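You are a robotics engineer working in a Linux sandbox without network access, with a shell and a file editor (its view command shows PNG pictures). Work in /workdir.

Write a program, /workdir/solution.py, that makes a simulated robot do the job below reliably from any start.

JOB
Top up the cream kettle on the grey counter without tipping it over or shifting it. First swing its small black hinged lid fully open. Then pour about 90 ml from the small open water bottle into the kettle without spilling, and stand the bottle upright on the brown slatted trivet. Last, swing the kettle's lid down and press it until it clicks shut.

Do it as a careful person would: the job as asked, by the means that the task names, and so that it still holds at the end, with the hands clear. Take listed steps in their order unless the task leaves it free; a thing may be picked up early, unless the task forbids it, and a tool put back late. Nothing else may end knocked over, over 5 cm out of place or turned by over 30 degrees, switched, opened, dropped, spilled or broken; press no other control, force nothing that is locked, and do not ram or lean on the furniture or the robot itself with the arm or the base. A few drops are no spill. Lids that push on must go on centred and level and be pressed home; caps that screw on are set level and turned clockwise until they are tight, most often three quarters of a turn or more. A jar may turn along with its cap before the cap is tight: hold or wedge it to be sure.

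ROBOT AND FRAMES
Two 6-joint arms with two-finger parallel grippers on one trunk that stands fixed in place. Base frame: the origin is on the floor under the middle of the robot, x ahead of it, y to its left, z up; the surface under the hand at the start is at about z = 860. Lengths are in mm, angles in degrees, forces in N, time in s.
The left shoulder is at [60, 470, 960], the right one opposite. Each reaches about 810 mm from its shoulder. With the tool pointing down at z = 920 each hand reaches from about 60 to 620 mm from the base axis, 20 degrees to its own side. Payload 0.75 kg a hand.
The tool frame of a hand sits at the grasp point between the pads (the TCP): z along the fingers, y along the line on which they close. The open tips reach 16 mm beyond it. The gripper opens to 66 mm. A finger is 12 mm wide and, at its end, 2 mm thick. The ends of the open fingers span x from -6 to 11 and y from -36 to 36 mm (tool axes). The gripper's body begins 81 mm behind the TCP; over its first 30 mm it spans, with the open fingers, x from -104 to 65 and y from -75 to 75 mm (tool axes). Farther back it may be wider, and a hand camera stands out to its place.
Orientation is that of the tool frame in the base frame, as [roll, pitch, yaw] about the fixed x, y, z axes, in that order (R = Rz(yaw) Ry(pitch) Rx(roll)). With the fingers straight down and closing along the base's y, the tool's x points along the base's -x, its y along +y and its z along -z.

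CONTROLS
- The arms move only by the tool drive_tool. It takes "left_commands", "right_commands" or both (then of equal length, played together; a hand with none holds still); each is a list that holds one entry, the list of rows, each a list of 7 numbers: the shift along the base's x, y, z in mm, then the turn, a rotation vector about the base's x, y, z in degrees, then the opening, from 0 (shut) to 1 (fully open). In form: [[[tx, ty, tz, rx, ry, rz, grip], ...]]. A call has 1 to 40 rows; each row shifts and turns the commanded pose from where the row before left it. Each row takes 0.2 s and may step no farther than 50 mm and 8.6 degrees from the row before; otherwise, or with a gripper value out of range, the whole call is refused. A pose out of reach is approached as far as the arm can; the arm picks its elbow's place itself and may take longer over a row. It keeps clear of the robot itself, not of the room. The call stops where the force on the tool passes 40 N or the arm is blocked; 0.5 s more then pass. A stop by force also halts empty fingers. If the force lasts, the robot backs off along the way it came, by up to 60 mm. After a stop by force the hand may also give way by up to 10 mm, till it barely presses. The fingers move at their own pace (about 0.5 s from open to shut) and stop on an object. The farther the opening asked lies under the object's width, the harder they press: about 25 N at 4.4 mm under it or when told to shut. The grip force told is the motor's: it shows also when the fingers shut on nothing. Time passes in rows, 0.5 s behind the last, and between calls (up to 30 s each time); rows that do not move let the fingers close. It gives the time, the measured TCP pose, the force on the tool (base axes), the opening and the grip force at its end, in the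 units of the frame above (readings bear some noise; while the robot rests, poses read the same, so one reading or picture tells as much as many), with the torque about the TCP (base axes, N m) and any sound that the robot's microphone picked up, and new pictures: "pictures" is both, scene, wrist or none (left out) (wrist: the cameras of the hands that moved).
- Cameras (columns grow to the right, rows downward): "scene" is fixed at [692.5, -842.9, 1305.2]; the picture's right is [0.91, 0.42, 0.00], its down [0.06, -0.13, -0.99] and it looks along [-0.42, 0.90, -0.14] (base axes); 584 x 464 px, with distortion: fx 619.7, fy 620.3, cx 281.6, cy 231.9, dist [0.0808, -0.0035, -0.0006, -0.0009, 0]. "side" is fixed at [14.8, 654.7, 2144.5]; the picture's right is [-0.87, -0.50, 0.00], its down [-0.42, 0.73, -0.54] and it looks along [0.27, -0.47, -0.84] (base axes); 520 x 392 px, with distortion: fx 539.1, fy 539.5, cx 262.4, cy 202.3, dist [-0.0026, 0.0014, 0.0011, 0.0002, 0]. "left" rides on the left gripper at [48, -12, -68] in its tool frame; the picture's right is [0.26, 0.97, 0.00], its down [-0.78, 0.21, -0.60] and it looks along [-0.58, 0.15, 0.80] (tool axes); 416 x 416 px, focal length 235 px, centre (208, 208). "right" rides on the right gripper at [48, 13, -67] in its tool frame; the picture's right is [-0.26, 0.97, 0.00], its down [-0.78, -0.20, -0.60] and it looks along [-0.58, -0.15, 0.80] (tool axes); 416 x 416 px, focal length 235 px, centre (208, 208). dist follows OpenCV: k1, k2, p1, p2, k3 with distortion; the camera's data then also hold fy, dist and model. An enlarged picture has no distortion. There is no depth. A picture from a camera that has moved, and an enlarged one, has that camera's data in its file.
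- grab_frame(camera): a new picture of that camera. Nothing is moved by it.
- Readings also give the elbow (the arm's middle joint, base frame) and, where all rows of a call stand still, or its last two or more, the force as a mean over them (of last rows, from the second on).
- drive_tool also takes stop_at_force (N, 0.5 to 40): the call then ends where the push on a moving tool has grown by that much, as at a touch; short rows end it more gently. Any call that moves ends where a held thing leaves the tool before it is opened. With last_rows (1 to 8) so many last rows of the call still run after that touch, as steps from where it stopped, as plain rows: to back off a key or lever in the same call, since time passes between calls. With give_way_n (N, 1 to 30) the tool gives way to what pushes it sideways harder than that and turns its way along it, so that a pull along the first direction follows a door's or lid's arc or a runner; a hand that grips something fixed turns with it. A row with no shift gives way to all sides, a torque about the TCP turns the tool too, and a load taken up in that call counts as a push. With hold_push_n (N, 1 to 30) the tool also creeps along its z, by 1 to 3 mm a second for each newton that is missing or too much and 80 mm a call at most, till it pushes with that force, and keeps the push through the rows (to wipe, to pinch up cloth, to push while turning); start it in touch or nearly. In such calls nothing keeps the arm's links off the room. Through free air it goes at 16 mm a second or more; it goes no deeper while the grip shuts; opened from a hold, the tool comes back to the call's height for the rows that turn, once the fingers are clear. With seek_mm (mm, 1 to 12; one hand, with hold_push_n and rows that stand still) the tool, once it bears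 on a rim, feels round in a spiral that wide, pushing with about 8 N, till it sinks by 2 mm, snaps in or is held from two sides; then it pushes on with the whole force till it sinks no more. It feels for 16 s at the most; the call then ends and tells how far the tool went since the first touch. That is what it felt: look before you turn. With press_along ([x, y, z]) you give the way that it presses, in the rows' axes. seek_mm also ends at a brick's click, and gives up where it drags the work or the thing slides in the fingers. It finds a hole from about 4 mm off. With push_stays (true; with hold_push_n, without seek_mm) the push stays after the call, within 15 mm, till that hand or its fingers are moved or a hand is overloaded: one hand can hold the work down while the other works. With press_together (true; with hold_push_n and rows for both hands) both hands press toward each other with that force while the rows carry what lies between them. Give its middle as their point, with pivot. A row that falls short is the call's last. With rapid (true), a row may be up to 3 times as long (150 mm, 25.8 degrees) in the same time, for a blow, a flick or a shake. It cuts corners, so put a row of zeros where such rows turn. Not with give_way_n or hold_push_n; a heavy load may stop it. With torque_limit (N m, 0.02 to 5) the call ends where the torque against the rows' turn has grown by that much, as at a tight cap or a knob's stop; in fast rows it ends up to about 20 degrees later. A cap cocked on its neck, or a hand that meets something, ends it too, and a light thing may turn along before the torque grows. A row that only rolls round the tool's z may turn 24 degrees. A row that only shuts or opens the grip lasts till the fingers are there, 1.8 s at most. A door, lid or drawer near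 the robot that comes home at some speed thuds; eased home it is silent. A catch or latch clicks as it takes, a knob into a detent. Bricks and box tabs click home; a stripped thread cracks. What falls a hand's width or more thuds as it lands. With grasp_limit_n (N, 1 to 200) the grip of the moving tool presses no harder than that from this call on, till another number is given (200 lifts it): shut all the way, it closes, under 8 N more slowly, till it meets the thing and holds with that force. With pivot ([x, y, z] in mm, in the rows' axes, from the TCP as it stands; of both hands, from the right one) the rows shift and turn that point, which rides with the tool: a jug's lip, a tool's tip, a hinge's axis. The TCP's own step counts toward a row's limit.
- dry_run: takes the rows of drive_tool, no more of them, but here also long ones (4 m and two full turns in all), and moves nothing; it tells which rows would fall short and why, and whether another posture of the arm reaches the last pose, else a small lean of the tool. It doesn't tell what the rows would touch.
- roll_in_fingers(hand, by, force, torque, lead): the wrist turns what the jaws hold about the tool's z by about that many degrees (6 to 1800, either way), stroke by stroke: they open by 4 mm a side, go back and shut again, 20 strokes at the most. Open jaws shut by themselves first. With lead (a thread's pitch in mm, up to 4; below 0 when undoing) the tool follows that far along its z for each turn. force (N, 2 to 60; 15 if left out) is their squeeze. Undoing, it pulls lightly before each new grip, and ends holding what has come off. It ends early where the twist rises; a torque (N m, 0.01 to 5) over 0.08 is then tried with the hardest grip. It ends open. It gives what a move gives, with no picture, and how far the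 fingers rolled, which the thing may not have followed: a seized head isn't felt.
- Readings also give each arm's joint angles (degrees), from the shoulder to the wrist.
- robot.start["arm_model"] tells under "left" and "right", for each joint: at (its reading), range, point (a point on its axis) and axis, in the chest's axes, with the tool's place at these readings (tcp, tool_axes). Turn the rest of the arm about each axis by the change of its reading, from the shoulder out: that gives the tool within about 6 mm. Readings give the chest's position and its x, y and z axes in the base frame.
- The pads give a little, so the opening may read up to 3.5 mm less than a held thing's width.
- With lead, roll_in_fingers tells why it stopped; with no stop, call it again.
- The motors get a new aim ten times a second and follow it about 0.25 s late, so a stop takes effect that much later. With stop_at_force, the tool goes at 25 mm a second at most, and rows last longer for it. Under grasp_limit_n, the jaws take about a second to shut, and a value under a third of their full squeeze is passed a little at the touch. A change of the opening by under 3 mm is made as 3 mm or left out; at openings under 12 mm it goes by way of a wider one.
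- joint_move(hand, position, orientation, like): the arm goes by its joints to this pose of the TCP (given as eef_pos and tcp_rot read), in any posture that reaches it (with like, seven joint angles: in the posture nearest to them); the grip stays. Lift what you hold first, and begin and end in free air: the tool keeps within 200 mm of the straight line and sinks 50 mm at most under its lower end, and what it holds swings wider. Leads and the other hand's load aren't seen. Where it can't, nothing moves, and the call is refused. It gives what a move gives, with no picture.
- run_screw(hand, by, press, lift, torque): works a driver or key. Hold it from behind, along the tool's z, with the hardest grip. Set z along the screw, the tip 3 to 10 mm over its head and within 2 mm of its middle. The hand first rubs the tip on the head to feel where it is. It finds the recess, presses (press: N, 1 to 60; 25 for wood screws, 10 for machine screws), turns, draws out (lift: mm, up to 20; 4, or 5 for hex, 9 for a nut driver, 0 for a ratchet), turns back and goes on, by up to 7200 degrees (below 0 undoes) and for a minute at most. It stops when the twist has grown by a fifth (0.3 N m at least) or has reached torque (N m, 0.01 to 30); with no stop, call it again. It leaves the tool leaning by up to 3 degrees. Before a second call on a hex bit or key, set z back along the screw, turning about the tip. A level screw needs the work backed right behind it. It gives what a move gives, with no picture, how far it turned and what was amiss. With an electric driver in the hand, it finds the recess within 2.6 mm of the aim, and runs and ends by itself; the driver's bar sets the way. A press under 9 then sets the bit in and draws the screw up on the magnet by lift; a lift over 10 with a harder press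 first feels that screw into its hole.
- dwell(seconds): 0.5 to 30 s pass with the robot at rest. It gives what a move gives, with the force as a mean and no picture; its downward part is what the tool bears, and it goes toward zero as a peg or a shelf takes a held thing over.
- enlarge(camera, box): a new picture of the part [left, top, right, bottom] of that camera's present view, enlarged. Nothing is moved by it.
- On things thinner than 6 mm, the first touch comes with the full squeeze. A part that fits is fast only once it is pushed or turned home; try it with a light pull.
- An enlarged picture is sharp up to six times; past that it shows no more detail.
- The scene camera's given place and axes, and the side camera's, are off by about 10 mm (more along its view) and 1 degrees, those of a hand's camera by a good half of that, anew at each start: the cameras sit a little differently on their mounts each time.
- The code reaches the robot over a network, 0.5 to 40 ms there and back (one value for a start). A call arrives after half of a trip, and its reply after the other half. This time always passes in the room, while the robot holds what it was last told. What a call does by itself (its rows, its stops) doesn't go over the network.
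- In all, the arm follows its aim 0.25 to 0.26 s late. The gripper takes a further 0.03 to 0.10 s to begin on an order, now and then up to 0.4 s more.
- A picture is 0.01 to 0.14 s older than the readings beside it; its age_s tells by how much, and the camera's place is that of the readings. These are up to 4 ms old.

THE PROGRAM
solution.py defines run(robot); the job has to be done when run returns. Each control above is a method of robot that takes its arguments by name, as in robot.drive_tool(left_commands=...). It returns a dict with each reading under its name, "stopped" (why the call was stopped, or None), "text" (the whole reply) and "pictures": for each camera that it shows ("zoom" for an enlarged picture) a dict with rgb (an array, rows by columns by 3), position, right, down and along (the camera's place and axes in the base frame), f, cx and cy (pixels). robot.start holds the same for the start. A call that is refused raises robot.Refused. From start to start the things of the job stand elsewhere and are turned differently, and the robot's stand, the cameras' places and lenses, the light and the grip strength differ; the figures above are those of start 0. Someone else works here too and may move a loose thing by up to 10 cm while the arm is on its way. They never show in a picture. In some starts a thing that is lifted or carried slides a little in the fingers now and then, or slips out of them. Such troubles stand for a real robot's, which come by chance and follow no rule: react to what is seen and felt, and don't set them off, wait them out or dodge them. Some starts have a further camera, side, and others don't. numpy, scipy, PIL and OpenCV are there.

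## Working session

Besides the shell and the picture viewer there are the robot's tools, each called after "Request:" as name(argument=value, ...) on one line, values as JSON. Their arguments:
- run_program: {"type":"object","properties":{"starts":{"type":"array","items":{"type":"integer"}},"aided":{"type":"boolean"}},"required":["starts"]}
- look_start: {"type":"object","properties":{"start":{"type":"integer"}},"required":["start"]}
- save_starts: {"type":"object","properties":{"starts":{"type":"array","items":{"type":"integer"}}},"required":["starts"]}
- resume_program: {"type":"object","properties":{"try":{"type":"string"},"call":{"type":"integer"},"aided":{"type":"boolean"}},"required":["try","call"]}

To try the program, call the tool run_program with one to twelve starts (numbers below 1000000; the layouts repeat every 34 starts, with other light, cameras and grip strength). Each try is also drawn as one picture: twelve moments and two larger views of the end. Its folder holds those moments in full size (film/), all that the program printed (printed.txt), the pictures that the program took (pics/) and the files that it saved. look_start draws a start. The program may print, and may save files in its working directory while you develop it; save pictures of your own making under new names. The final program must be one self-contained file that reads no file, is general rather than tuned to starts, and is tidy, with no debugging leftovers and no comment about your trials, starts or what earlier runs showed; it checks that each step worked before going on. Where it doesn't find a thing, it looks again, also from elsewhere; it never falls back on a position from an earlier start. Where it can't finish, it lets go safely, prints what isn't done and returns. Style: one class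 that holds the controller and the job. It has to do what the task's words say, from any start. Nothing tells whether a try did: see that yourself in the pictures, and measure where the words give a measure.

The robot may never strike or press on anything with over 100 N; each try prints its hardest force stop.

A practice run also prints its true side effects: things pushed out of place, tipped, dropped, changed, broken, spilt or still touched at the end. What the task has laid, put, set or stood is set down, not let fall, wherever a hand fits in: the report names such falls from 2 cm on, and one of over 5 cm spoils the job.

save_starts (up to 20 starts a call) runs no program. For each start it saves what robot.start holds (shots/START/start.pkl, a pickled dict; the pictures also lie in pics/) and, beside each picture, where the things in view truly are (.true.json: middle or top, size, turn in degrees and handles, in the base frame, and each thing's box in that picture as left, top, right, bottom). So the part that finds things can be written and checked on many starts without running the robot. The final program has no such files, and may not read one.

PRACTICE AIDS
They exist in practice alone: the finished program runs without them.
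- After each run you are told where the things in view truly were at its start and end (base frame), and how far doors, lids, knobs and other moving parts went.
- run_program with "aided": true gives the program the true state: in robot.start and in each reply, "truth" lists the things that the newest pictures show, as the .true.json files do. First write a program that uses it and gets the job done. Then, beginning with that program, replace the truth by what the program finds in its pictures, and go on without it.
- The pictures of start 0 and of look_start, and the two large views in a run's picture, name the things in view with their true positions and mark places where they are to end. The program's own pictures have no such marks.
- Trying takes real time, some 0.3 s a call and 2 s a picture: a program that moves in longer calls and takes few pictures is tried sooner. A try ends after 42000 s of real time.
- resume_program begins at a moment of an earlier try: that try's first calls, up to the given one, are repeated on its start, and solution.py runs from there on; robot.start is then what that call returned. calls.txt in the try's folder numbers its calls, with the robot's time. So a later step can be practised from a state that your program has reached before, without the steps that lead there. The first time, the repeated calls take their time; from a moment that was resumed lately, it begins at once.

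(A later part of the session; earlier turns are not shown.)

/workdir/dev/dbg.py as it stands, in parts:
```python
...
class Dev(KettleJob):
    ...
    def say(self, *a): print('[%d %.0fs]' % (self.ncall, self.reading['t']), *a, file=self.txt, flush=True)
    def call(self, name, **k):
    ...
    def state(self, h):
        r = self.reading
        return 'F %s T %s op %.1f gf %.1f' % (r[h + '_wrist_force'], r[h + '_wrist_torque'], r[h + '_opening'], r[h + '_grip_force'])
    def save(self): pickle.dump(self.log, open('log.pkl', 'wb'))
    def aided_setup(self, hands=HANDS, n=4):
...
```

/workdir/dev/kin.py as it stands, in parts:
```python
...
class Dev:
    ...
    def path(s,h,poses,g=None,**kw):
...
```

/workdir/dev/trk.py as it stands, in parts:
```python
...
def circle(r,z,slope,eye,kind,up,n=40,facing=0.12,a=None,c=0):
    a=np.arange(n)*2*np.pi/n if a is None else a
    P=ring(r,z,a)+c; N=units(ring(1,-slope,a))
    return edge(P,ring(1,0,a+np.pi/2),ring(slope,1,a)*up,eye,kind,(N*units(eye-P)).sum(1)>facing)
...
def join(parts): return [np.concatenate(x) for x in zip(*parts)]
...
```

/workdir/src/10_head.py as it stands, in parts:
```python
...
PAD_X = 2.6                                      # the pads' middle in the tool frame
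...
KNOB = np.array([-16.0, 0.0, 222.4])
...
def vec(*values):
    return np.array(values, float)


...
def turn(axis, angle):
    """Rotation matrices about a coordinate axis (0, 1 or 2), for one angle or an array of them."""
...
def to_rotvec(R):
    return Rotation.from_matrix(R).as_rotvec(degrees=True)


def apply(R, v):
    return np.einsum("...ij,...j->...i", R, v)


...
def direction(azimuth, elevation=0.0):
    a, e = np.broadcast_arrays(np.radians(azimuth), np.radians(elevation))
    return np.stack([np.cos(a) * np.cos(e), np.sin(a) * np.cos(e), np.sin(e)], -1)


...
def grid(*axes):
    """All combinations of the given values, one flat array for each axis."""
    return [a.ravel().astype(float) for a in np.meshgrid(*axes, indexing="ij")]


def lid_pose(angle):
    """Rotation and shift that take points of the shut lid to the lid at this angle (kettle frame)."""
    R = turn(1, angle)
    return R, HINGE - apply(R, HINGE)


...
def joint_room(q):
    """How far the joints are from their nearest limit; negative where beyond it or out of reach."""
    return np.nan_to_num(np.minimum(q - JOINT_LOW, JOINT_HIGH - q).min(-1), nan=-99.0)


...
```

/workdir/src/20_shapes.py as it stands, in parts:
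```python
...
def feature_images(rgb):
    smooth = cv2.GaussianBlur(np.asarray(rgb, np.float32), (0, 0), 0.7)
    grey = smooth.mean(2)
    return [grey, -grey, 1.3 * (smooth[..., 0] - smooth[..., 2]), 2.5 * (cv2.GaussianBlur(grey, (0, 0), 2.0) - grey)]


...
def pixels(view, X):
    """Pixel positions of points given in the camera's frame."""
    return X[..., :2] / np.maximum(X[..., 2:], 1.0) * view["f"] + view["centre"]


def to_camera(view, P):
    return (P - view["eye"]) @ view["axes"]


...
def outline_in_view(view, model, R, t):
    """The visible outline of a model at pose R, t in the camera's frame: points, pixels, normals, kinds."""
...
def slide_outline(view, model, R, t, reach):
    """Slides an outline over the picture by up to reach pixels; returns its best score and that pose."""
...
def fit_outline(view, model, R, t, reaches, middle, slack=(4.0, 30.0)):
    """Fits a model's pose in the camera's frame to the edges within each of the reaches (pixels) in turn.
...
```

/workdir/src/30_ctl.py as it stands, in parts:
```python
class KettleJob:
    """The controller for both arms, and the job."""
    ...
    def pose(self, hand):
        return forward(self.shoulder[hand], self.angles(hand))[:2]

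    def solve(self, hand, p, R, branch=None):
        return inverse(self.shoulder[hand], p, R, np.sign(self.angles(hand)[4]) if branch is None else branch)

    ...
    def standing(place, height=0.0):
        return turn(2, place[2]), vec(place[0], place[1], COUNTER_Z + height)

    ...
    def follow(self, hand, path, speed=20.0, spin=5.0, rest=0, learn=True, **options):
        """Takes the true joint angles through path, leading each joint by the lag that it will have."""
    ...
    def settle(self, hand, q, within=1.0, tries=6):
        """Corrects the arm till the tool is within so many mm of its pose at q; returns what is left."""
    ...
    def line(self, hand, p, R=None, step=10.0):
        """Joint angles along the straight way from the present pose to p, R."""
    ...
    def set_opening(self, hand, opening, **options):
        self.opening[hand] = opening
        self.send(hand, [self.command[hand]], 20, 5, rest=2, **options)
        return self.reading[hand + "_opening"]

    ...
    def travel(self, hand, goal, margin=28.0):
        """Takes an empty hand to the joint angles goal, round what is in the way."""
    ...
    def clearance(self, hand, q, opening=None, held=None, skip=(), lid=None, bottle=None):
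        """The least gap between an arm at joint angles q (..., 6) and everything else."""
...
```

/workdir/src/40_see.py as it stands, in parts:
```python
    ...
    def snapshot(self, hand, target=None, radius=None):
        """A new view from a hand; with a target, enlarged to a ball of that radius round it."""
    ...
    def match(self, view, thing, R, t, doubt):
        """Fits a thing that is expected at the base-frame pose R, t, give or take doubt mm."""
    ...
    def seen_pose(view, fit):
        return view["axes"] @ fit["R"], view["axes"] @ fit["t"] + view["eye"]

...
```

```bash
cd /workdir; cat src/40_see.py; cat dev/dbg.py; cat dev/x1.py; cat dev/build.sh
```

```text
    # ------------------------------------------------------------ seeing and calibrating

    def camera_pose(self, hand, q, load, values):
        """The camera's axes and place for motor angles q, under calibration values (..., 14)."""
        yielding = np.concatenate([0 * values[..., :1], values[..., 6:11]], -1) * load
        p, R = forward(self.shoulder[hand], q + values[..., :6] + yielding)[:2]
        axes, eye = self.mount[hand]
        skew, tips = from_rotvec(values[..., 11:]), vec(PAD_X, 0, 10)
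        return R @ skew @ axes, p + apply(R, tips + apply(skew, eye - tips))

    def make_view(self, hand, picture):
        q = self.motor_angles(hand)
        view = {"hand": hand, "q": q, "load": gravity_load(q, self.payload(hand)), "rgb": picture["rgb"],
                "f": picture["f"], "centre": vec(picture["cx"], picture["cy"]), "images": feature_images(picture["rgb"]),
                "free": np.ones(picture["rgb"].shape[:2], np.float32)}
        axes, eye = self.mount[hand]
        y = self.reading[hand + "_opening"] / 2
        for side in (1, -1):
            corners = np.array([(x, side * (y + out), z) for x, out, z in (
                (-4, -1.5, 18), (9.5, -1.5, 18), (9.5, 4, 18), (-25, 2, -45), (-25, 30, -45), (24, 2, -45), (24, 30, -45))])
            hull = cv2.convexHull(np.round(pixels(view, (corners - eye) @ axes)).astype(np.int32))
            cv2.fillConvexPoly(view["free"], hull, 0.0)
        return self.place_view(view)

    def place_view(self, view):
        hand = view["hand"]
        view["axes"], view["eye"] = self.camera_pose(hand, view["q"], view["load"], self.calibration[hand])
        return view

    def snapshot(self, hand, target=None, radius=None):
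        """A new view from a hand; with a target, enlarged to a ball of that radius round it."""
        if target is not None:
            full = self.robot.start["pictures"][hand]
            q = self.motor_angles(hand)
            axes, eye = self.camera_pose(hand, q, gravity_load(q, self.payload(hand)), self.calibration[hand])
            X, size = (target - eye) @ axes, full["rgb"].shape[0]
            half = max(full["f"] * radius * np.linalg.norm(X) / max(X[2], 1.0) ** 2, size / 12)
            if half < 0.42 * size:
                middle = np.clip(X[:2] / X[2] * full["f"] + (full["cx"], full["cy"]), half, size - half)
                box = [int(round(v)) for v in np.r_[middle - half, middle + half]]
                return self.make_view(hand, self.call("enlarge", camera=hand, box=box)["pictures"]["zoom"])
        return self.make_view(hand, self.call("grab_frame", camera=hand)["pictures"][hand])

    def calibrate_mount(self, hand, pictures):
        """Finds where the camera truly sits on the hand from the open fingers in its pictures."""
        blend = dict(pictures[0], rgb=np.mean([picture["rgb"] for picture in pictures], 0))
        view = self.make_view(hand, blend)
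        view["free"][:] = 1
        axes, eye = self.mount[hand]
        R, t = axes.T, -axes.T @ eye
        X, _, normal, kind = outline_in_view(view, finger_outline, R, t)
        steps = np.arange(-20, 21, 2)
        shifts = np.stack(grid(steps, steps, steps), -1)
        images = [cv2.GaussianBlur(image, (0, 0), 1.5) for image in view["images"]]
        score = np.tanh(edge_strength(images, pixels(view, X[:, None] + shifts), normal, kind, 3.0) / 30).mean(0)
        fit = fit_outline(view, finger_outline, R, t + shifts[score.argmax()], (6, 5, 4, 3, 2, 2), vec(0, 0, 10), (0.4, 8))
        if fit is None or fit["quality"] < 0.6:
            return False
        self.mount[hand] = (fit["R"].T, -fit["R"].T @ fit["t"])
        return True

    def thing_model(self, thing):
        """Outline model and middle of the kettle or the bottle."""
        if thing == "kettle":
            return partial(kettle_outline, lid=self.lid), 120 * UP
        return bottle_outline, 125 * UP

    def match(self, view, thing, R, t, doubt):
        """Fits a thing that is expected at the base-frame pose R, t, give or take doubt mm."""
        model, middle = self.thing_model(thing)
        R, t = view["axes"].T @ R, to_camera(view, t)
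        scale = view["f"] / max((R @ middle + t)[2], 40.0)
        _, R, t = slide_outline(view, model, R, t, max(doubt * scale, 4.0))
        wide = float(np.clip(0.25 * doubt * scale, 4, 10))
        fit = fit_outline(view, model, R, t, (wide, wide, 0.7 * wide, 4, 3, 3, 2, 2), middle)
        return fit if fit and fit["quality"] > 0.5 and fit["support"] > 40 else None

    @staticmethod
    def seen_pose(view, fit):
        return view["axes"] @ fit["R"], view["axes"] @ fit["t"] + view["eye"]

    def sighting_error(self, sighting, values, place):
        """Seen less expected pose of a standing thing, for stacked calibration values and places."""
        view, fit = sighting["view"], sighting["fit"]
        axes, eye = self.camera_pose(view["hand"], view["q"], view["load"], values)
        R = transpose(axes) @ turn(2, place[:, 2])
        middle = apply(transpose(axes), np.c_[place[:, :2], np.full(len(place), COUNTER_Z)] + fit["middle"] - eye)
        twist = (np.radians(to_rotvec(fit["R"] @ transpose(R))) if sighting["thing"] == "kettle"
                 else np.cross(R[..., 2], fit["R"][:, 2]))
        return np.c_[twist, fit["R"] @ fit["middle"] + fit["t"] - middle]

    def record(self, view, thing, fit, moved):
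        """Adds a sighting of a standing thing, at a new place if it may have moved, and adjusts all estimates."""
        earlier = [s["place"] for s in self.sightings if s["thing"] == thing]
        if moved or not earlier:
            R, t = self.seen_pose(view, fit)
            self.places.append(np.r_[(R @ fit["middle"] + t)[:2], heading(R[:, 0]) if thing == "kettle" else 0.0])
        centre = fit["R"] @ fit["middle"] + fit["t"]
        wobble = np.vstack([np.eye(3), np.cross(np.eye(3), centre + HAND_LENGTH * UP).T]) * math.radians(0.15)
        noise = wobble @ wobble.T + np.diag([math.radians(0.25) ** 2] * 3 + [0.7 ** 2] * 3)
        weight = np.linalg.inv(np.linalg.inv(fit["information"] + 1e-6 * np.eye(6)) + noise)
        self.sightings.append({"view": {key: view[key] for key in ("hand", "q", "load")}, "thing": thing, "fit": fit,
                               "weight": weight, "place": len(self.places) - 1 if moved or not earlier else earlier[-1]})
        self.adjust()
        self.place_view(view)
        setattr(self, thing, self.places[self.sightings[-1]["place"]])

    def adjust(self):
        """Robust least squares over all sightings for both arms' calibration and the things' places."""
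        spread = np.r_[0.8, 0.8, 1.0, 3.0, 2.0, 3.0, 0.08, 0.12, 0.5, 0.6, 1.5, 0.3, 0.3, 0.3]
        prior = np.r_[spread ** -2, spread ** -2, np.zeros(3 * len(self.places))]
        x = np.concatenate([self.calibration[hand] for hand in HANDS] + self.places)
        for round_ in range(6):
            H, g = np.diag(prior + 1e-4), -prior * x
            for sighting in self.sightings:
                columns = np.r_[14 * HANDS.index(sighting["view"]["hand"]) + np.arange(14),
                                28 + 3 * sighting["place"] + np.arange(3)]
                trials = x[columns] + np.vstack([np.zeros(17), 1e-3 * np.eye(17)])
                errors = self.sighting_error(sighting, trials[:, :14], trials[:, 14:])
                J = (errors[1:] - errors[0]).T / 1e-3
                sighting["misfit"] = errors[0] @ sighting["weight"] @ errors[0]
                W = sighting["weight"] / (1 + sighting["misfit"] / (400 if round_ < 2 else 20))
                H[np.ix_(columns, columns)] += J.T @ W @ J
                g[columns] -= J.T @ W @ errors[0]
            x = x + np.linalg.solve(H, g)
        self.calibration = {hand: x[14 * i:14 * i + 14] for i, hand in enumerate(HANDS)}
        self.places = list(x[28:].reshape(-1, 3))
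        for thing in ("kettle", "bottle"):
            latest = [s["place"] for s in self.sightings if s["thing"] == thing]
            if latest and getattr(self, thing) is not None:
                setattr(self, thing, self.places[latest[-1]])

    def viewpoints(self, hand, target, distances, elevations, azimuths=None, rolls=(-30, 0, 30), margin=35.0):
        """Joint angles from which a hand's camera looks at target with nothing in between, and its places."""
        if azimuths is None:
            azimuths = heading(self.shoulder[hand] - target) + np.arange(-90, 91, 15)
        distance, elevation, azimuth, roll, branch = grid(distances, elevations, azimuths, rolls, (1, -1))
        along = -direction(azimuth, elevation)
        eye = target - distance[:, None] * along
        down = unit(UP - along * along[:, 2:])
        axes, offset = self.mount[hand]
        R = np.stack([np.cross(down, along), down, along], -1) @ turn(2, roll) @ turn(0, -6.0) @ axes.T
        q = self.solve(hand, eye - apply(R, offset), R, branch)
        good = (joint_room(q) > 3) & (np.abs(q[:, 4]) > 12)
        q, eye = q[good], eye[good]
        good = self.clearance(hand, q) > margin if len(q) else np.zeros(0, bool)
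        return q[good], eye[good]


import pickle, sys
np.set_printoptions(suppress=True, linewidth=200, precision=2)
class Dev(KettleJob):
    def __init__(self, robot):
        self.log = []; self.txt = open('dev.txt', 'w'); self.ncall = 0
        super().__init__(robot)
        self.T = {}
        for t in robot.start.get('truth', []): self.T.setdefault(t['name'], t)
    def say(self, *a): print('[%d %.0fs]' % (self.ncall, self.reading['t']), *a, file=self.txt, flush=True)
    def call(self, name, **k):
        self.ncall += 1
        try: r = super().call(name, **k)
        except self.robot.Refused as e:
            self.say('REFUSED', name, e); raise
        if r['stopped']: self.say('STOP', name, r['stopped'])
        for l in r['text'].splitlines():
            if not l.startswith(('t:', 'left', 'right', 'chest', 'taken')) and l.strip(): self.say('TEXT', l[:200])
        for t in r.get('truth') or []: self.T[t['name']] = t
        return r
    def make_view(self, hand, picture):
        v = super().make_view(hand, picture)
        self.log.append(dict(n=self.ncall, pic=picture, view={k: x for k, x in v.items() if k not in ('images', 'free', 'rgb')}, mount=self.mount[hand], op=self.reading[hand + '_opening'],
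            T={k: self.T.get(k) for k in ('kettle', 'kettle lid', 'small water bottle', 'metal trivet')}, kettle=self.kettle, bottle=self.bottle, lid=self.lid, held=self.held, tag=getattr(self, 'tag', '')))
        return v
    def true_places(self):
        T = self.T
        return vec(*T['kettle lid']['pivot'][:2], 0) + vec(*(-58 * direction(T['kettle']['yaw']))[:2], T['kettle']['yaw']), vec(*T['small water bottle']['centre'][:2], 0), vec(*T['metal trivet']['centre'][:2], T['metal trivet']['yaw'])
    def state(self, h):
        r = self.reading
        return 'F %s T %s op %.1f gf %.1f' % (r[h + '_wrist_force'], r[h + '_wrist_torque'], r[h + '_opening'], r[h + '_grip_force'])
    def save(self): pickle.dump(self.log, open('log.pkl', 'wb'))
    def aided_setup(self, hands=HANDS, n=4):
        self.kettle, self.bottle, self.trivet = self.true_places(); truth = self.true_places()
        for h in hands:
            self.say(h, 'mount', self.calibrate_mount(h, [self.robot.start['pictures'][h]]), self.mount[h][1])
            done = []
            for i in range(n):
                thing = 'kettle' if i % 2 == 0 or h == 'right' else 'bottle'
                tg = self.standing(getattr(self, thing), 120)[1]
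                q, eye = self.viewpoints(h, tg, (260, 330, 420), (20, 35, 50, 65), rolls=(-50, -25, 0, 25, 50), margin=50)
                d = np.min([np.linalg.norm((q - a) * vec(1, 1, 1, 1, 1, .5), axis=1) for a in done], 0) if done else 0
                q = q[np.argmax(np.minimum(d, 70) - 0.15 * np.abs(q - self.angles(h)).sum(1))]; done.append(q)
                ok = self.travel(h, q); v = self.snapshot(h)
                for th in ('kettle', 'bottle'):
                    f = self.match(v, th, *self.standing(getattr(self, th)), 35 if i == 0 else 20)
                    if f:
                        self.record(v, th, f, False)
                        self.say(h, ok, th, 'q %.2f n %d mis %.1f' % (f['quality'], f['support'], self.sightings[-1]['misfit']), self.kettle - truth[0], (self.bottle - truth[1])[:2])
            self.say(self.calibration[h])
            if h != hands[-1]: self.travel(h, self.home[h])
def run(robot):
    d = Dev(robot)
    try:
        d.aided_setup(); h = 'right'
        Rk, tk = d.standing(d.kettle)
        # closing axis along the hinge, lean about the hinge and sideways
        lean, side, flip, br = grid(np.arange(-30, 41, 5), np.arange(-30, 31, 5), (0, 180), (1, -1))
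        ang = np.linspace(0, 82, 12)
        RL, tL = lid_pose(ang); knob = (apply(RL, KNOB) + tL) @ Rk.T + tk
        R0 = Rk @ turn(1, lean) @ turn(0, side) @ turn(2, flip) @ turn(1, 180.)
        R = R0[:, None] @ np.eye(3); R = Rk @ turn(1, 0.45 * ang)[None] @ Rk.T @ R
        P = knob[None] - apply(R, vec(PAD_X, 0, 9))
        q = d.solve(h, P, R, br[:, None]); ok = (joint_room(q).min(1) > 3) & (np.abs(np.diff(q, axis=1)).max((1, 2)) < 20)
        cl = np.full(len(q), -99.); cl[ok] = d.clearance(h, q[ok], opening=23, skip=('knob',), lid=ang[None, :, None]).min(1)
        i = np.argmax(np.minimum(cl, 6) - 0.3 * np.abs(side) - 0.02 * np.abs(lean) - 100 * ~ok); d.say('plan', lean[i], side[i], flip[i], br[i], cl[i])
        R0 = R[i, 0]; pre = d.solve(h, P[i, 0] - 55 * R0[:, 2], R0, br[i]); d.say(d.travel(h, pre), d.settle(h, pre))
        v = d.snapshot(h); f = d.match(v, 'kettle', Rk, tk, 10); Rs, ts = d.seen_pose(v, f)
        delta = Rs @ KNOB + ts - knob[0]; d.say('near', f['quality'], f['support'], delta, to_rotvec(Rs @ Rk.T))
        d.set_opening(h, 45); path = d.line(h, P[i, 0] + delta, R0); d.follow(h, path, speed=8); d.say('at knob', d.settle(h, path[-1]), d.state(h))
        d.snapshot(h); d.set_opening(h, 0); d.say(d.state(h)); d.snapshot(h)
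        for a in (2, 4, 6, 8, 12, 18, 26, 34, 42, 50, 58, 66, 74, 78, 82, 85):
            RL, tL = lid_pose(a); R = Rk @ turn(1, .45 * a) @ Rk.T @ R0; p = Rk @ (RL @ KNOB + tL) + tk + delta - R @ vec(PAD_X, 0, 9)
            d.follow(h, d.solve(h, p, R), speed=6, learn=a > 15)
            r = d.call('grab_frame', camera='scene') if a in (2, 4, 8, 18, 42, 66, 78, 82, 85) else None
            d.say(a, (d.pose(h)[0] - p) @ Rk, d.state(h), r and (d.T['kettle lid']['now'], d.T['kettle']['centre'], d.T['kettle']['tilt']))
        d.snapshot(h); d.set_opening(h, 45); d.follow(h, d.line(h, p - 70 * R[:, 2])); d.call('dwell', seconds=5); d.call('grab_frame', camera='scene'); d.snapshot(h)
        d.say(d.T['kettle lid']['now'], d.T['kettle']['centre'], d.T['kettle']['yaw'])
    finally: d.save()
#!/bin/bash
# usage: build.sh [extra dev files...]  (class parts, then run(), then dev overrides)
cd /workdir; cat src/[0-9]*.py "$@" > solution.py; python3 -m py_compile solution.py && rm -rf __pycache__ && wc -l solution.py
```

```bash
cd /workdir; cat /tmp/tab.py; python3 /tmp/tab.py | head -40; cat dev/mont.py; ls runs; ls shots/13 shots/13/pics
```

```text
import json,glob,pickle,sys
import numpy as np
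L=np.array([60,470]);R=np.array([60,-470])
for s in sorted(int(x.split('/')[1]) for x in glob.glob('shots/*')):
    T={}
    for f in glob.glob(f'shots/{s}/pics/*.true.json'):
        for t in json.load(open(f))['things']:
            T[t['name']]=t
    st=pickle.load(open(f'shots/{s}/start.pkl','rb'))
    g=lambda n,k:T.get(n,{}).get(k)
    k=np.array(g('kettle lid','centre')[:2]);b=np.array(g('small water bottle','centre')[:2]);t=np.array(g('metal trivet','centre')[:2])
    d=lambda p:'%4d/%4d'%(np.linalg.norm(p-L),np.linalg.norm(p-R))
    print('%2d'%s,'K',k.astype(int),int(g('kettle','yaw')),d(k),'| B',b.astype(int),d(b),'| T',t.astype(int),d(t),'| kb %d bt %d'%(np.linalg.norm(k-b),np.linalg.norm(b-t)),'side' in st['pictures'],[int(x) for x in (g('paper cup','centre') or [0,0])[:2]])
 0 K [423 -88] 46  665/ 526 | B [582 151]  611/ 811 | T [405 226]  422/ 776 | kb 287 bt 192 True [360, 650]
 1 K [ 514 -155] -151  772/ 552 | B [512  84]  594/ 714 | T [333 167]  407/ 693 | kb 239 bt 197 True [410, 450]
 2 K [ 600 -307] 103  946/ 564 | B [660 134]  687/ 851 | T [388 228]  407/ 771 | kb 445 bt 287 True [460, 500]
 3 K [ 620 -317] 178  965/ 580 | B [ 530 -128]  760/ 581 | T [418 187]  456/ 748 | kb 209 bt 334 True [460, 450]
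 4 K [ 540 -237] 154  854/ 533 | B [602   7]  712/ 722 | T [444  15]  595/ 618 | kb 251 bt 158 True [410, 450]
 5 K [ 532 -242] 6  854/ 524 | B [475  46]  593/ 662 | T [334 282]  332/ 800 | kb 293 bt 274 True [410, 500]
 6 K [ 522 -128] -83  755/ 574 | B [364  55]  514/ 606 | T [399 270]  393/ 813 | kb 241 bt 217 True [360, 500]
 7 K [ 361 -162] 96  700/ 430 | B [569 112]  622/ 773 | T [353  87]  482/ 629 | kb 344 bt 217 True [360, 500]
 8 K [479  -9] 73  636/ 622 | B [502 226]  504/ 824 | T [350 419]  294/ 935 | kb 236 bt 245 True [410, 700]
 9 K [ 451 -226] -62  798/ 460 | B [531  -2]  666/ 663 | T [384 282]  374/ 818 | kb 237 bt 319 True [410, 500]
10 K [ 497 -134] 101  745/ 551 | B [564  88]  632/ 751 | T [328 162]  408/ 686 | kb 231 bt 247 True [410, 500]
11 K [ 485 -219] 17  809/ 493 | B [464  23]  602/ 637 | T [336 199]  386/ 723 | kb 242 bt 217 True [410, 600]
12 K [489 -36] -167  663/ 610 | B [540 410]  483/1002 | T [318 401]  267/ 908 | kb 448 bt 222 True [410, 800]
13 K [ 395 -136] -156  692/ 473 | B [459  32]  592/ 641 | T [399 201]  432/ 751 | kb 179 bt 179 True [360, 550]
14 K [445 -89] -152  678/ 541 | B [637 281]  607/ 947 | T [453 368]  406/ 925 | kb 416 bt 203 True [460, 650]
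15 K [470 -47] -77  659/ 589 | B [530 201]  541/ 819 | T [286 223]  334/ 728 | kb 255 bt 244 True [360, 550]
16 K [568 -98] -179  762/ 629 | B [594 140]  627/ 810 | T [392 122]  480/ 678 | kb 239 bt 202 True [460, 500]
17 K [463 -16] -15  631/ 607 | B [362 193]  409/ 728 | T [440 414]  384/ 962 | kb 232 bt 234 True [410, 700]
18 K [562 -55] 90  726/ 651 | B [421  60]  546/ 641 | T [405 265]  401/ 811 | kb 181 bt 205 True [410, 550]
19 K [ 389 -144] 159  696/ 463 | B [582   8]  697/ 707 | T [427 262]  421/ 818 | kb 245 bt 297 True [410, 500]
20 K [ 602 -180] 18  846/ 614 | B [625   3]  733/ 736 | T [544 217]  546/ 840 | kb 184 bt 228 True [510, 500]
21 K [ 596 -302] -170  939/ 561 | B [444 -29]  629/ 584 | T [380 147]  454/ 695 | kb 312 bt 187 True [460, 450]
22 K [435 -45] -89  637/ 566 | B [364 156]  437/ 695 | T [308 282]  311/ 791 | kb 213 bt 137 True [360, 650]
23 K [504   7] -157  641/ 651 | B [303 177]  380/ 691 | T [332 434]  274/ 944 | kb 263 bt 258 True [360, 650]
24 K [414 -56] -79  634/ 544 | B [533 347]  488/ 944 | T [322 457]  262/ 963 | kb 420 bt 237 True [410, 700]
25 K [ 570 -239] 83  873/ 559 | B [390 -43]  609/ 539 | T [477 123]  542/ 724 | kb 266 bt 187 True [410, 450]
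26 K [506 -46] -129  682/ 615 | B [569 129]  612/ 786 | T [357 280]  352/ 806 | kb 185 bt 260 True [360, 550]
27 K [ 626 -188] 163  867/ 632 | B [636 136]  665/ 836 | T [433 257]  429/ 817 | kb 324 bt 236 True [460, 500]
28 K [482  -5] -101  635/ 627 | B [506 326]  468/ 912 | T [341 450]  281/ 961 | kb 331 bt 206 True [360, 750]
29 K [ 635 -216] 101  895/ 628 | B [437  -5]  606/ 598 | T [403 193]  440/ 746 | kb 289 bt 200 True [460, 450]
30 K [ 542 -264] -4  878/ 524 | B [524  69]  613/ 711 | T [467 252]  461/ 828 | kb 333 bt 191 True [460, 550]
31 K [ 373 -196] 129  735/ 415 | B [475  46]  593/ 662 | T [371 292]  358/ 823 | kb 262 bt 267 True [360, 550]
32 K [412 -35] 41  615/ 559 | B [472 334]  433/ 903 | T [285 334]  262/ 834 | kb 373 bt 187 True [360, 750]
33 K [526 -44] 71  693/ 631 | B [609 326]  567/ 966 | T [354 349]  317/ 870 | kb 379 bt 256 True [410, 700]
34 K [423 -88] 46  665/ 526 | B [582 151]  611/ 811 | T [405 226]  422/ 776 | kb 287 bt 192 True [360, 650]
35 K [ 514 -155] -151  772/ 552 | B [512  84]  594/ 714 | T [333 167]  407/ 693 | kb 239 bt 197 True [410, 450]
36 K [ 600 -307] 103  946/ 564 | B [660 134]  687/ 851 | T [388 228]  407/ 771 | kb 445 bt 287 True [460, 500]
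37 K [ 620 -317] 178  965/ 580 | B [ 530 -128]  760/ 581 | T [418 187]  456/ 748 | kb 209 bt 334 True [460, 450]
import sys,cv2,numpy as np
def mont(files,out,cols=4,w=480):
    ims=[]
    for f in files:
        im=cv2.imread(f) if isinstance(f,str) else f
        if im is None: im=np.zeros((100,100,3),np.uint8)
        h=int(im.shape[0]*w/im.shape[1]); im=cv2.resize(im,(w,h),interpolation=cv2.INTER_AREA if w<im.shape[1] else cv2.INTER_CUBIC)
        if isinstance(f,str): cv2.putText(im,f[-34:],(3,12),0,0.4,(0,255,255),1)
        ims.append(im)
    H=max(i.shape[0] for i in ims)
    ims=[np.pad(i,((0,H-i.shape[0]),(0,0),(0,0))) for i in ims]
    while len(ims)%cols: ims.append(np.zeros_like(ims[0]))
    cv2.imwrite(out,np.vstack([np.hstack(ims[i:i+cols]) for i in range(0,len(ims),cols)]))
if __name__=='__main__':
    mont(sys.argv[4:],sys.argv[1],int(sys.argv[2]),int(sys.argv[3]))
003_start5
004_start5
005_start0
005_start13
006_start1
007_start1
008_start13
shots/13:
pics
start.pkl

shots/13/pics:
000_left.json
000_left.png
000_left.true.json
000_right.json
000_right.png
000_right.true.json
000_scene.json
000_scene.png
000_scene.true.json
000_side.json
000_side.png
000_side.true.json
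```

View /workdir/start0/pics/000_scene.png

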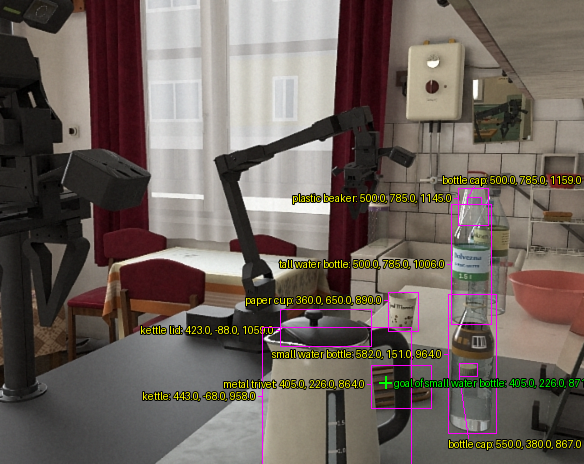

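```bash
cd /workdir; cat > dev/x1.py <<'EOF'
def run(robot):
    d = Dev(robot)
    try:
        d.aided_setup(('right',), 4); h = 'right'
        Rk, tk = d.standing(d.kettle)
        lean, side, flip, br = grid(np.arange(-30, 41, 5), np.arange(-30, 31, 5), (0, 180), (1, -1))
        ang = np.linspace(0, 82, 12)
        RL, tL = lid_pose(ang); knob = (apply(RL, KNOB) + tL) @ Rk.T + tk
        R0 = Rk @ turn(1, lean) @ turn(0, side) @ turn(2, flip) @ turn(1, 180.)
        R = R0[:, None] @ np.eye(3); R = Rk @ turn(1, 0.55 * ang)[None] @ Rk.T @ R
        P = knob[None] - apply(R, vec(PAD_X, 0, 9))
        q = d.solve(h, P, R, br[:, None]); ok = (joint_room(q).min(1) > 3) & (np.abs(np.diff(q, axis=1)).max((1, 2)) < 20)
        ok &= joint_room(d.solve(h, P - 50 * R[..., 2], R, br[:, None])).min(1) > 3
        cl = np.full(len(q), -99.); cl[ok] = d.clearance(h, q[ok], opening=23, skip=('knob',), lid=ang[None, :, None]).min(1)
        i = np.argmax(np.minimum(cl, 6) - 0.3 * np.abs(side) - 0.02 * np.abs(lean) - 100 * ~ok); d.say('plan', lean[i], side[i], flip[i], br[i], cl[i])
        R0 = R[i, 0]; pre = d.solve(h, P[i, 0] - 50 * R0[:, 2], R0, br[i]); d.say(d.travel(h, pre), d.settle(h, pre))
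        v = d.snapshot(h); f = d.match(v, 'kettle', Rk, tk, 10); Rs, ts = d.seen_pose(v, f)
        delta = Rs @ KNOB + ts - knob[0]; d.say('near', f['quality'], f['support'], delta, to_rotvec(Rs @ Rk.T))
        d.set_opening(h, 45); path = d.line(h, P[i, 0] + delta, R0); d.follow(h, path, speed=8); d.say('at knob', d.settle(h, path[-1]), d.state(h))
        d.snapshot(h); d.set_opening(h, 0); d.say(d.state(h)); d.snapshot(h)
        def truth():
            d.snapshot(h); return (d.T['kettle lid']['now'], d.T['kettle']['centre'], d.T['kettle']['tilt'], d.T['kettle']['yaw'])
        for a in (2, 4, 6, 8, 12, 18, 26, 34, 42, 50, 58, 66, 74, 78, 82, 85):
            RL, tL = lid_pose(a); R = Rk @ turn(1, .55 * a) @ Rk.T @ R0; p = Rk @ (RL @ KNOB + tL) + tk + delta - R @ vec(PAD_X, 0, 9)
            d.follow(h, d.solve(h, p, R), speed=6, learn=a > 15)
            d.say(a, (d.pose(h)[0] - p) @ Rk, d.state(h), truth())
            if a in (18, 42, 66):
                d.set_opening(h, 45); d.call('dwell', seconds=10); d.say('released', truth()); d.set_opening(h, 0)
        d.set_opening(h, 45); d.follow(h, d.line(h, p - 50 * R[:, 2])); d.call('dwell', seconds=15); d.say('end', truth()); d.call('grab_frame', camera='scene')
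        d.say(d.T['kettle lid'])
    finally: d.save()
EOF
dev/build.sh dev/dbg.py dev/x1.py
```

```text
943 solution.py
```

Request:
run_program(starts=[13], aided=true)

```text
start 13: the program crashed; ended at 16 s after 18 calls; force stops 0; side effects: none; picture: runs/009_start13/film.png
truly, at the start (base frame, mm): kettle lid middle [395.0, -136.0, 1059.0], turned to -0.0 degrees (shut 0.0, open 82.0); small water bottle middle [459.0, 32.0, 964.0], turned 1.0 degrees; kettle middle [369.0, -147.0, 958.0], turned -156.0 degrees; metal trivet middle [399.0, 201.0, 864.0], turned 37.0 degrees; paper cup middle [360.0, 550.0, 890.0], turned 0.0 degrees; bottle cap middle [500.0, 685.0, 1159.0], turned -10.0 degrees; plastic beaker middle [500.0, 685.0, 1145.0], turned 5.0 degrees; tall water bottle middle [500.0, 685.0, 1006.0], turned -10.0 degrees; coffee cup middle [526.0, -610.0, 888.0], turned -110.0 degrees; left hot plate heat dial middle [603.0, -435.0, 903.0], turned to 210.0 degrees (shut 210.0, open 0.0); bottle cap middle [535.0, 800.0, 1174.0], turned -40.0 degrees; coffee pot middle [489.0, -772.0, 918.0], turned -110.0 degrees; bottle cap middle [550.0, 280.0, 867.0], turned 0.0 degrees; grey-capped bottle middle [535.0, 800.0, 1014.0], turned -40.0 degrees; right hot plate heat dial middle [603.0, -665.0, 903.0], turned to 210.0 degrees (shut 210.0, open 0.0)
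truly, at the end (base frame, mm): kettle lid middle [395.0, -136.0, 1059.0], turned to -0.0 degrees (shut 0.0, open 82.0); small water bottle middle [459.0, 32.0, 964.0], turned 1.0 degrees; kettle middle [369.0, -147.0, 958.0], turned -156.0 degrees; metal trivet middle [399.0, 201.0, 864.0], turned 37.0 degrees; kettle switch middle [308.0, -68.0, 882.0], turned to -0.0 degrees (shut 0.0, open 14.0); paper cup middle [360.0, 550.0, 890.0], turned 0.0 degrees; bottle cap middle [500.0, 685.0, 1159.0], turned -10.0 degrees; plastic beaker middle [500.0, 685.0, 1145.0], turned 5.0 degrees; tall water bottle middle [500.0, 685.0, 1006.0], turned -10.0 degrees; bottle cap middle [535.0, 800.0, 1174.0], turned -40.0 degrees; tea tin lid middle [775.0, 0.0, 979.0], turned -90.0 degrees; bottle cap middle [550.0, 280.0, 867.0], turned 0.0 degrees; left hot plate heat dial middle [603.0, -435.0, 903.0], turned to 210.0 degrees (shut 210.0, open 0.0); grey-capped bottle middle [535.0, 800.0, 1014.0], turned -40.0 degrees; tea tin middle [775.0, 0.0, 921.0], turned -90.0 degrees
truly, parts that move: kettle lid turns from 0 (shut) to 82 (open) degrees: -0 at the start, -0 to -0 on the way, -0 at the end; left hot plate heat dial turns from 210 (shut) to 0 (open) degrees: 210 at the start, 210 to 210 on the way, 210 at the end; right hot plate heat dial turns from 210 (shut) to 0 (open) degrees: 210 at the start, 210 to 210 on the way, 210 at the end; kettle switch turns from 0 (shut) to 14 (open) degrees: -0 at the start, -0 to -0 on the way, -0 at the end
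Traceback (most recent call last):
  File "solution.py", line 929, in run
    v = d.snapshot(h); f = d.match(v, 'kettle', Rk, tk, 10); Rs, ts = d.seen_pose(v, f)
                                                                      ~~~~~~~~~~~^^^^^^
  File "solution.py", line 793, in seen_pose
    return view["axes"] @ fit["R"], view["axes"] @ fit["t"] + view["eye"]
                          ~~~^^^^^
TypeError: 'NoneType' object is not subscriptable
```

```bash
cd /workdir; cat runs/009_start13/dev.txt; ls runs/009_start13/pics; python3 dev/mont.py /tmp/m.png 3 330 $(ls runs/009_start13/pics/*right.png | tail -5)
```

```text
[0 0s] right mount True [ 48.15  17.38 -65.39]
[2 2s] right True kettle q 0.70 n 126 mis 0.0 [ 9.25  2.09 -1.78] [0. 0.]
[4 4s] right True kettle q 0.81 n 147 mis 2.2 [ 5.96  6.77 -0.03] [0. 0.]
[4 4s] right True bottle q 0.51 n 72 mis 1.9 [5.56 7.21 0.16] [1.06 2.9 ]
[6 5s] right True kettle q 0.64 n 119 mis 7.8 [5.1  6.36 0.01] [-0.14  1.85]
[9 8s] right True kettle q 0.80 n 173 mis 8.2 [5.98 6.6  0.03] [-0.38  2.41]
[9 8s] right True bottle q 0.84 n 120 mis 0.7 [ 6.02  6.42 -0.05] [1.17 4.56]
[9 8s] [ 0.    0.14 -0.42  1.13 -1.29 -2.93 -0.03 -0.    0.31  0.06  0.06  0.01 -0.19 -0.02]
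[9 8s] plan 10.0 0.0 180.0 1.0 5.376959731460261
[17 16s] True 2.336838854688368
000_left.json
000_left.png
000_right.json
000_right.png
000_scene.json
000_scene.png
000_side.json
000_side.png
002_right.json
002_right.png
004_right.json
004_right.png
007_right.json
007_right.png
010_right.json
010_right.png
020_right.json
020_right.png
```

View /tmp/m.png

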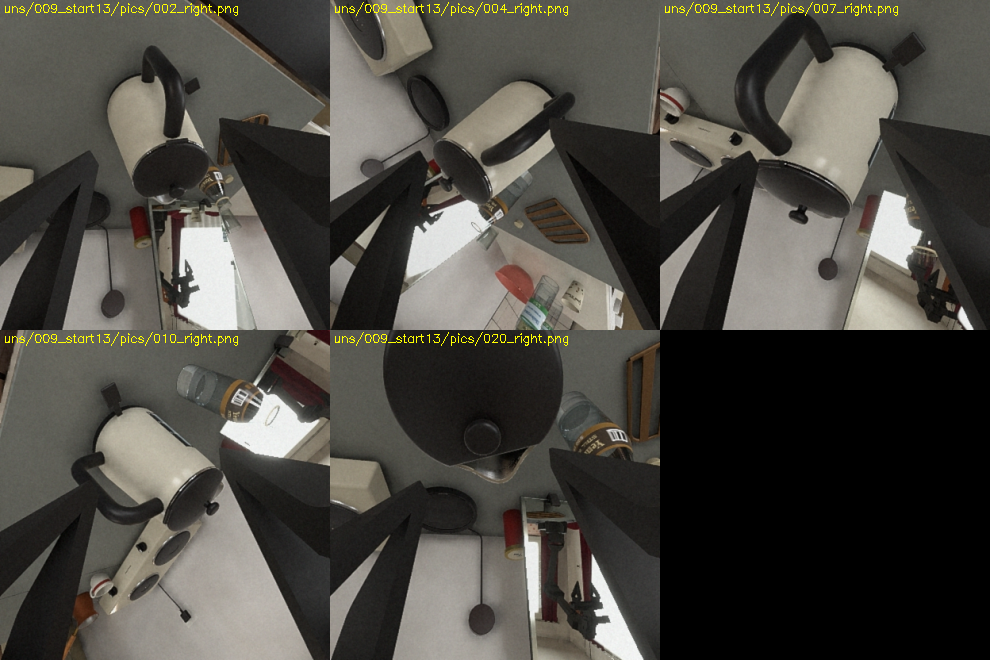

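```bash
cd /workdir; cat > dev/off.py <<'EOF'
"""offline helpers: load solution namespace and logs"""
import pickle, sys, glob, json, os, numpy as np, cv2
np.set_printoptions(suppress=True, linewidth=200, precision=2)
exec(''.join(open(f).read() for f in sorted(glob.glob('/workdir/src/[0-9]*.py'))))
class FakeRobot:
    class Refused(Exception): pass
    def __init__(s, n): s.start = pickle.load(open(f'/workdir/shots/{n}/start.pkl', 'rb'))
def truth_of(n):
    T = {}
    for f in glob.glob(f'/workdir/shots/{n}/pics/*.true.json'):
        for t in json.load(open(f))['things']: T[t['name']] = t
    return T
def places_of(T):
    return vec(*T['kettle lid']['centre'][:2], T['kettle']['yaw']) if abs(T['kettle lid']['now']) < 1 else vec(*(np.array(T['kettle lid']['pivot']) - 58 * direction(T['kettle']['yaw']))[:2], T['kettle']['yaw']), vec(*T['small water bottle']['centre'][:2], 0), vec(*T['metal trivet']['centre'][:2], T['metal trivet']['yaw'])
def view_of(e):
    v = dict(e['view']); v['rgb'] = e['pic']['rgb']; v['images'] = feature_images(v['rgb']); v['free'] = np.ones(v['rgb'].shape[:2], np.float32)
    axes, eye = e['mount']; y = e['op'] / 2
    for side in (1, -1):
        corners = np.array([(x, side * (y + out), z) for x, out, z in ((-4, -1.5, 18), (9.5, -1.5, 18), (9.5, 4, 18), (-25, 2, -45), (-25, 30, -45), (24, 2, -45), (24, 30, -45))])
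        cv2.fillConvexPoly(v['free'], cv2.convexHull(np.round(pixels(v, (corners - eye) @ axes)).astype(np.int32)), 0.0)
    return v
def draw(v, model, R, t, s=2, im=None, col=(0, 255, 0), gain=1.0):
    if im is None: im = cv2.resize(np.clip(v['rgb'][..., ::-1] * gain, 0, 255).astype(np.uint8), None, fx=s, fy=s, interpolation=cv2.INTER_CUBIC)
    X, uv, n, k = outline_in_view(v, model, R, t)
    for p in uv: cv2.circle(im, tuple(int(round(x)) for x in (p * s - .5) * 8), 8, col, -1, cv2.LINE_AA, 3)
    return im
EOF
cat > /tmp/a.py <<'EOF'
exec(open('/workdir/dev/off.py').read())
L=pickle.load(open('/workdir/runs/009_start13/log.pkl','rb')); e=L[-1]; v=view_of(e)
R,t=KettleJob.standing(e['kettle']); Rc,tc=v['axes'].T@R,to_camera(v,t)
m=partial(kettle_outline,lid=0.)
im=draw(v,m,Rc,tc,col=(0,0,255),gain=1.8)
s,R1,t1=slide_outline(v,m,Rc,tc,20)
f=fit_outline(v,m,R1,t1,(6,6,4,3,2,2),KNOB,(1.,8.))
print(s,f['quality'],f['support'],(f['R']@KNOB+f['t']-Rc@KNOB-tc)@Rc)
draw(v,m,f['R'],f['t'],im=im); cv2.imwrite('/tmp/m.png',im[:500])
EOF
python3 /tmp/a.py
```

```text
0.7477209 1.0 29.0 [1.26 0.36 1.32]
```

View /tmp/m.png

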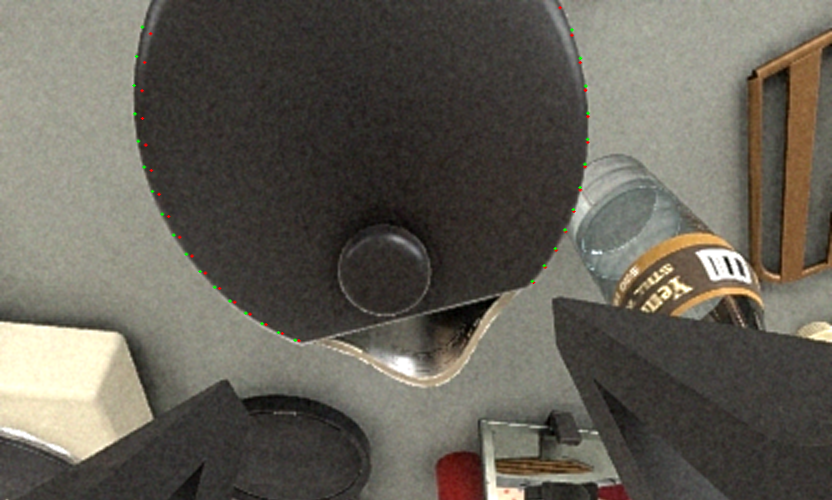

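```bash
cd /workdir; python3 - <<'EOF'
s=open('src/40_see.py').read()
s=s.replace('''        fit = fit_outline(view, model, R, t, (wide, wide, 0.7 * wide, 4, 3, 3, 2, 2), middle)
        return fit if fit and fit["quality"] > 0.5 and fit["support"] > 40 else None''','''        close = doubt <= 12
        fit = fit_outline(view, model, R, t, (wide, wide, 0.7 * wide, 4, 3, 3, 2, 2), middle,
                          (1.0, doubt) if close else (4.0, 30.0))
        return fit if fit and fit["quality"] > 0.5 and fit["support"] > (18 if close else 40) else None''')
open('src/40_see.py','w').write(s)
EOF
dev/build.sh dev/dbg.py dev/x1.py
```

```text
945 solution.py
```

Request:
run_program(starts=[13], aided=true)

```text
start 13: the program ran to its end; ended at 98 s after 70 calls; force stops 0; side effects: none; picture: runs/010_start13/film.png
truly, at the start (base frame, mm): kettle lid middle [395.0, -136.0, 1059.0], turned to -0.0 degrees (shut 0.0, open 82.0); small water bottle middle [459.0, 32.0, 964.0], turned 1.0 degrees; kettle middle [369.0, -147.0, 958.0], turned -156.0 degrees; metal trivet middle [399.0, 201.0, 864.0], turned 37.0 degrees; paper cup middle [360.0, 550.0, 890.0], turned 0.0 degrees; bottle cap middle [500.0, 685.0, 1159.0], turned -10.0 degrees; plastic beaker middle [500.0, 685.0, 1145.0], turned 5.0 degrees; tall water bottle middle [500.0, 685.0, 1006.0], turned -10.0 degrees; coffee cup middle [526.0, -610.0, 888.0], turned -110.0 degrees; left hot plate heat dial middle [603.0, -435.0, 903.0], turned to 210.0 degrees (shut 210.0, open 0.0); bottle cap middle [535.0, 800.0, 1174.0], turned -40.0 degrees; coffee pot middle [489.0, -772.0, 918.0], turned -110.0 degrees; bottle cap middle [550.0, 280.0, 867.0], turned 0.0 degrees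; grey-capped bottle middle [535.0, 800.0, 1014.0], turned -40.0 degrees; right hot plate heat dial middle [603.0, -665.0, 903.0], turned to 210.0 degrees (shut 210.0, open 0.0)
truly, at the end (base frame, mm): kettle lid middle [395.0, -135.0, 1059.0], turned to -0.0 degrees (shut 0.0, open 82.0); small water bottle middle [459.0, 32.0, 964.0], turned 1.0 degrees; kettle middle [369.0, -146.0, 958.0], turned -156.0 degrees; metal trivet middle [399.0, 201.0, 864.0], turned 37.0 degrees; paper cup middle [360.0, 550.0, 890.0], turned 0.0 degrees; bottle cap middle [500.0, 685.0, 1159.0], turned -10.0 degrees; plastic beaker middle [500.0, 685.0, 1145.0], turned 5.0 degrees; kettle switch middle [308.0, -68.0, 882.0], turned to 0.0 degrees (shut 0.0, open 14.0); tall water bottle middle [500.0, 685.0, 1006.0], turned -10.0 degrees; bottle cap middle [535.0, 800.0, 1174.0], turned -40.0 degrees; bottle cap middle [550.0, 280.0, 867.0], turned 0.0 degrees; grey-capped bottle middle [535.0, 800.0, 1014.0], turned -40.0 degrees
truly, parts that move: kettle lid turns from 0 (shut) to 82 (open) degrees: -0 at the start, -0 to 0.2 on the way, -0 at the end; left hot plate heat dial turns from 210 (shut) to 0 (open) degrees: 210 at the start, 210 to 210 on the way, 210 at the end; right hot plate heat dial turns from 210 (shut) to 0 (open) degrees: 210 at the start, 210 to 210 on the way, 210 at the end; kettle switch turns from 0 (shut) to 14 (open) degrees: -0 at the start, -0 to -0 on the way, 0 at the end
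```

```bash
cd /workdir; tail -n +9 runs/010_start13/dev.txt
```

```text
[9 8s] plan 10.0 0.0 180.0 1.0 5.376959731460204
[14 14s] True 0.5004550439503901
[15 14s] near 0.6322464346885681 19.599639892578125 [-0.48  0.97  0.56] [-0.34 -0.54  0.01]
[18 18s] at knob 0.8407856364556876 F [7.6, 7.1, 6.6] T [-0.22, 0.2, -0.01] op 45.0 gf 0.1
[20 20s] F [-0.5, -2.2, -0.1] T [0.22, 0.02, 0.07] op 22.7 gf 33.1
[23 21s] 2 [-1.21  1.01 -3.32] F [20.2, 19.3, 9.8] T [-0.05, 0.5, 0.07] op 22.7 gf 33.3 (0.0, [369.0, -147.0, 958.0], 0, -156.0)
[25 22s] 4 [-2.15  1.01 -5.69] F [22.5, 20.4, 8.4] T [-0.26, 0.45, 0.04] op 22.7 gf 33.1 (0.1, [369.0, -147.0, 958.0], 0, -156.0)
[27 23s] 6 [-2.69  1.1  -7.86] F [22.8, 20.0, 7.0] T [-0.12, 0.46, 0.05] op 22.7 gf 32.7 (0.1, [369.0, -147.0, 958.0], 0, -156.0)
[29 25s] 8 [ -3.49   0.69 -10.08] F [23.0, 20.8, 5.5] T [-0.17, 0.38, -0.02] op 22.7 gf 33.4 (0.1, [369.0, -147.0, 958.0], 0, -156.0)
[31 26s] 12 [ -2.74  -0.61 -13.42] F [21.3, 21.7, 3.9] T [-0.23, 0.38, 0.0] op 22.7 gf 32.9 (0.1, [367.0, -147.0, 959.0], 1, -156.0)
[33 28s] 18 [ -3.28  -1.59 -18.68] F [19.5, 21.5, 1.7] T [-0.29, 0.33, 0.02] op 22.7 gf 32.9 (0.2, [366.0, -147.0, 959.0], 2, -156.0)
[36 40s] released (-0.0, [369.0, -146.0, 958.0], 0, -156.0)
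[39 43s] 26 [1.79 0.73 9.47] F [15.0, 14.6, 10.5] T [-0.25, 0.36, 0.0] op 0.0 gf 25.5 (-0.0, [369.0, -146.0, 958.0], 0, -156.0)
[41 44s] 34 [-0.    0.31  5.25] F [12.8, 14.8, 9.0] T [-0.26, 0.34, -0.03] op 0.0 gf 25.8 (-0.0, [369.0, -146.0, 958.0], 0, -156.0)
[43 45s] 42 [-0.18  0.67  1.5 ] F [11.5, 13.9, 8.4] T [-0.27, 0.38, -0.11] op 0.0 gf 25.6 (-0.0, [369.0, -146.0, 958.0], 0, -156.0)
[46 57s] released (-0.0, [369.0, -146.0, 958.0], 0, -156.0)
[49 60s] 50 [0.42 0.1  0.87] F [9.3, 12.6, 7.1] T [-0.26, 0.34, -0.13] op 0.0 gf 25.9 (-0.0, [369.0, -146.0, 958.0], 0, -156.0)
[51 61s] 58 [ 0.94 -0.97 -0.79] F [8.9, 12.5, 7.5] T [-0.28, 0.29, -0.12] op 0.0 gf 25.8 (-0.0, [369.0, -146.0, 958.0], 0, -156.0)
[53 62s] 66 [0.02 0.23 0.5 ] F [7.8, 11.4, 6.7] T [-0.29, 0.28, -0.16] op 0.0 gf 25.7 (-0.0, [369.0, -146.0, 958.0], 0, -156.0)
[56 74s] released (-0.0, [369.0, -146.0, 958.0], 0, -156.0)
[59 76s] 74 [ 0.31  0.22 -0.48] F [6.4, 12.7, 6.9] T [-0.28, 0.3, -0.26] op 0.0 gf 24.7 (-0.0, [369.0, -146.0, 958.0], 0, -156.0)
[61 78s] 78 [ 0.35 -1.13 -0.55] F [6.9, 12.4, 6.0] T [-0.26, 0.28, -0.25] op 0.0 gf 24.6 (-0.0, [369.0, -146.0, 958.0], 0, -156.0)
[63 78s] 82 [ 0.13 -0.01 -0.14] F [7.2, 12.1, 6.5] T [-0.27, 0.23, -0.31] op 0.0 gf 24.6 (-0.0, [369.0, -146.0, 958.0], 0, -156.0)
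[65 80s] 85 [-0.93  0.02 -0.02] F [8.5, 11.1, 5.2] T [0.01, 0.13, -0.03] op 0.0 gf 24.3 (-0.0, [369.0, -146.0, 958.0], 0, -156.0)
[69 98s] end (-0.0, [369.0, -146.0, 958.0], 0, -156.0)
[70 98s] {'name': 'kettle lid', 'centre': [395.0, -135.0, 1059.0], 'handles': [[409.0, -128.0, 1082.0]], 'moves': 'turns', 'axis': [0.41, -0.91, 0.0], 'pivot': [341.0, -159.0, 1059.0], 'now': -0.0, 'shut_open': [0.0, 82.0]}
```

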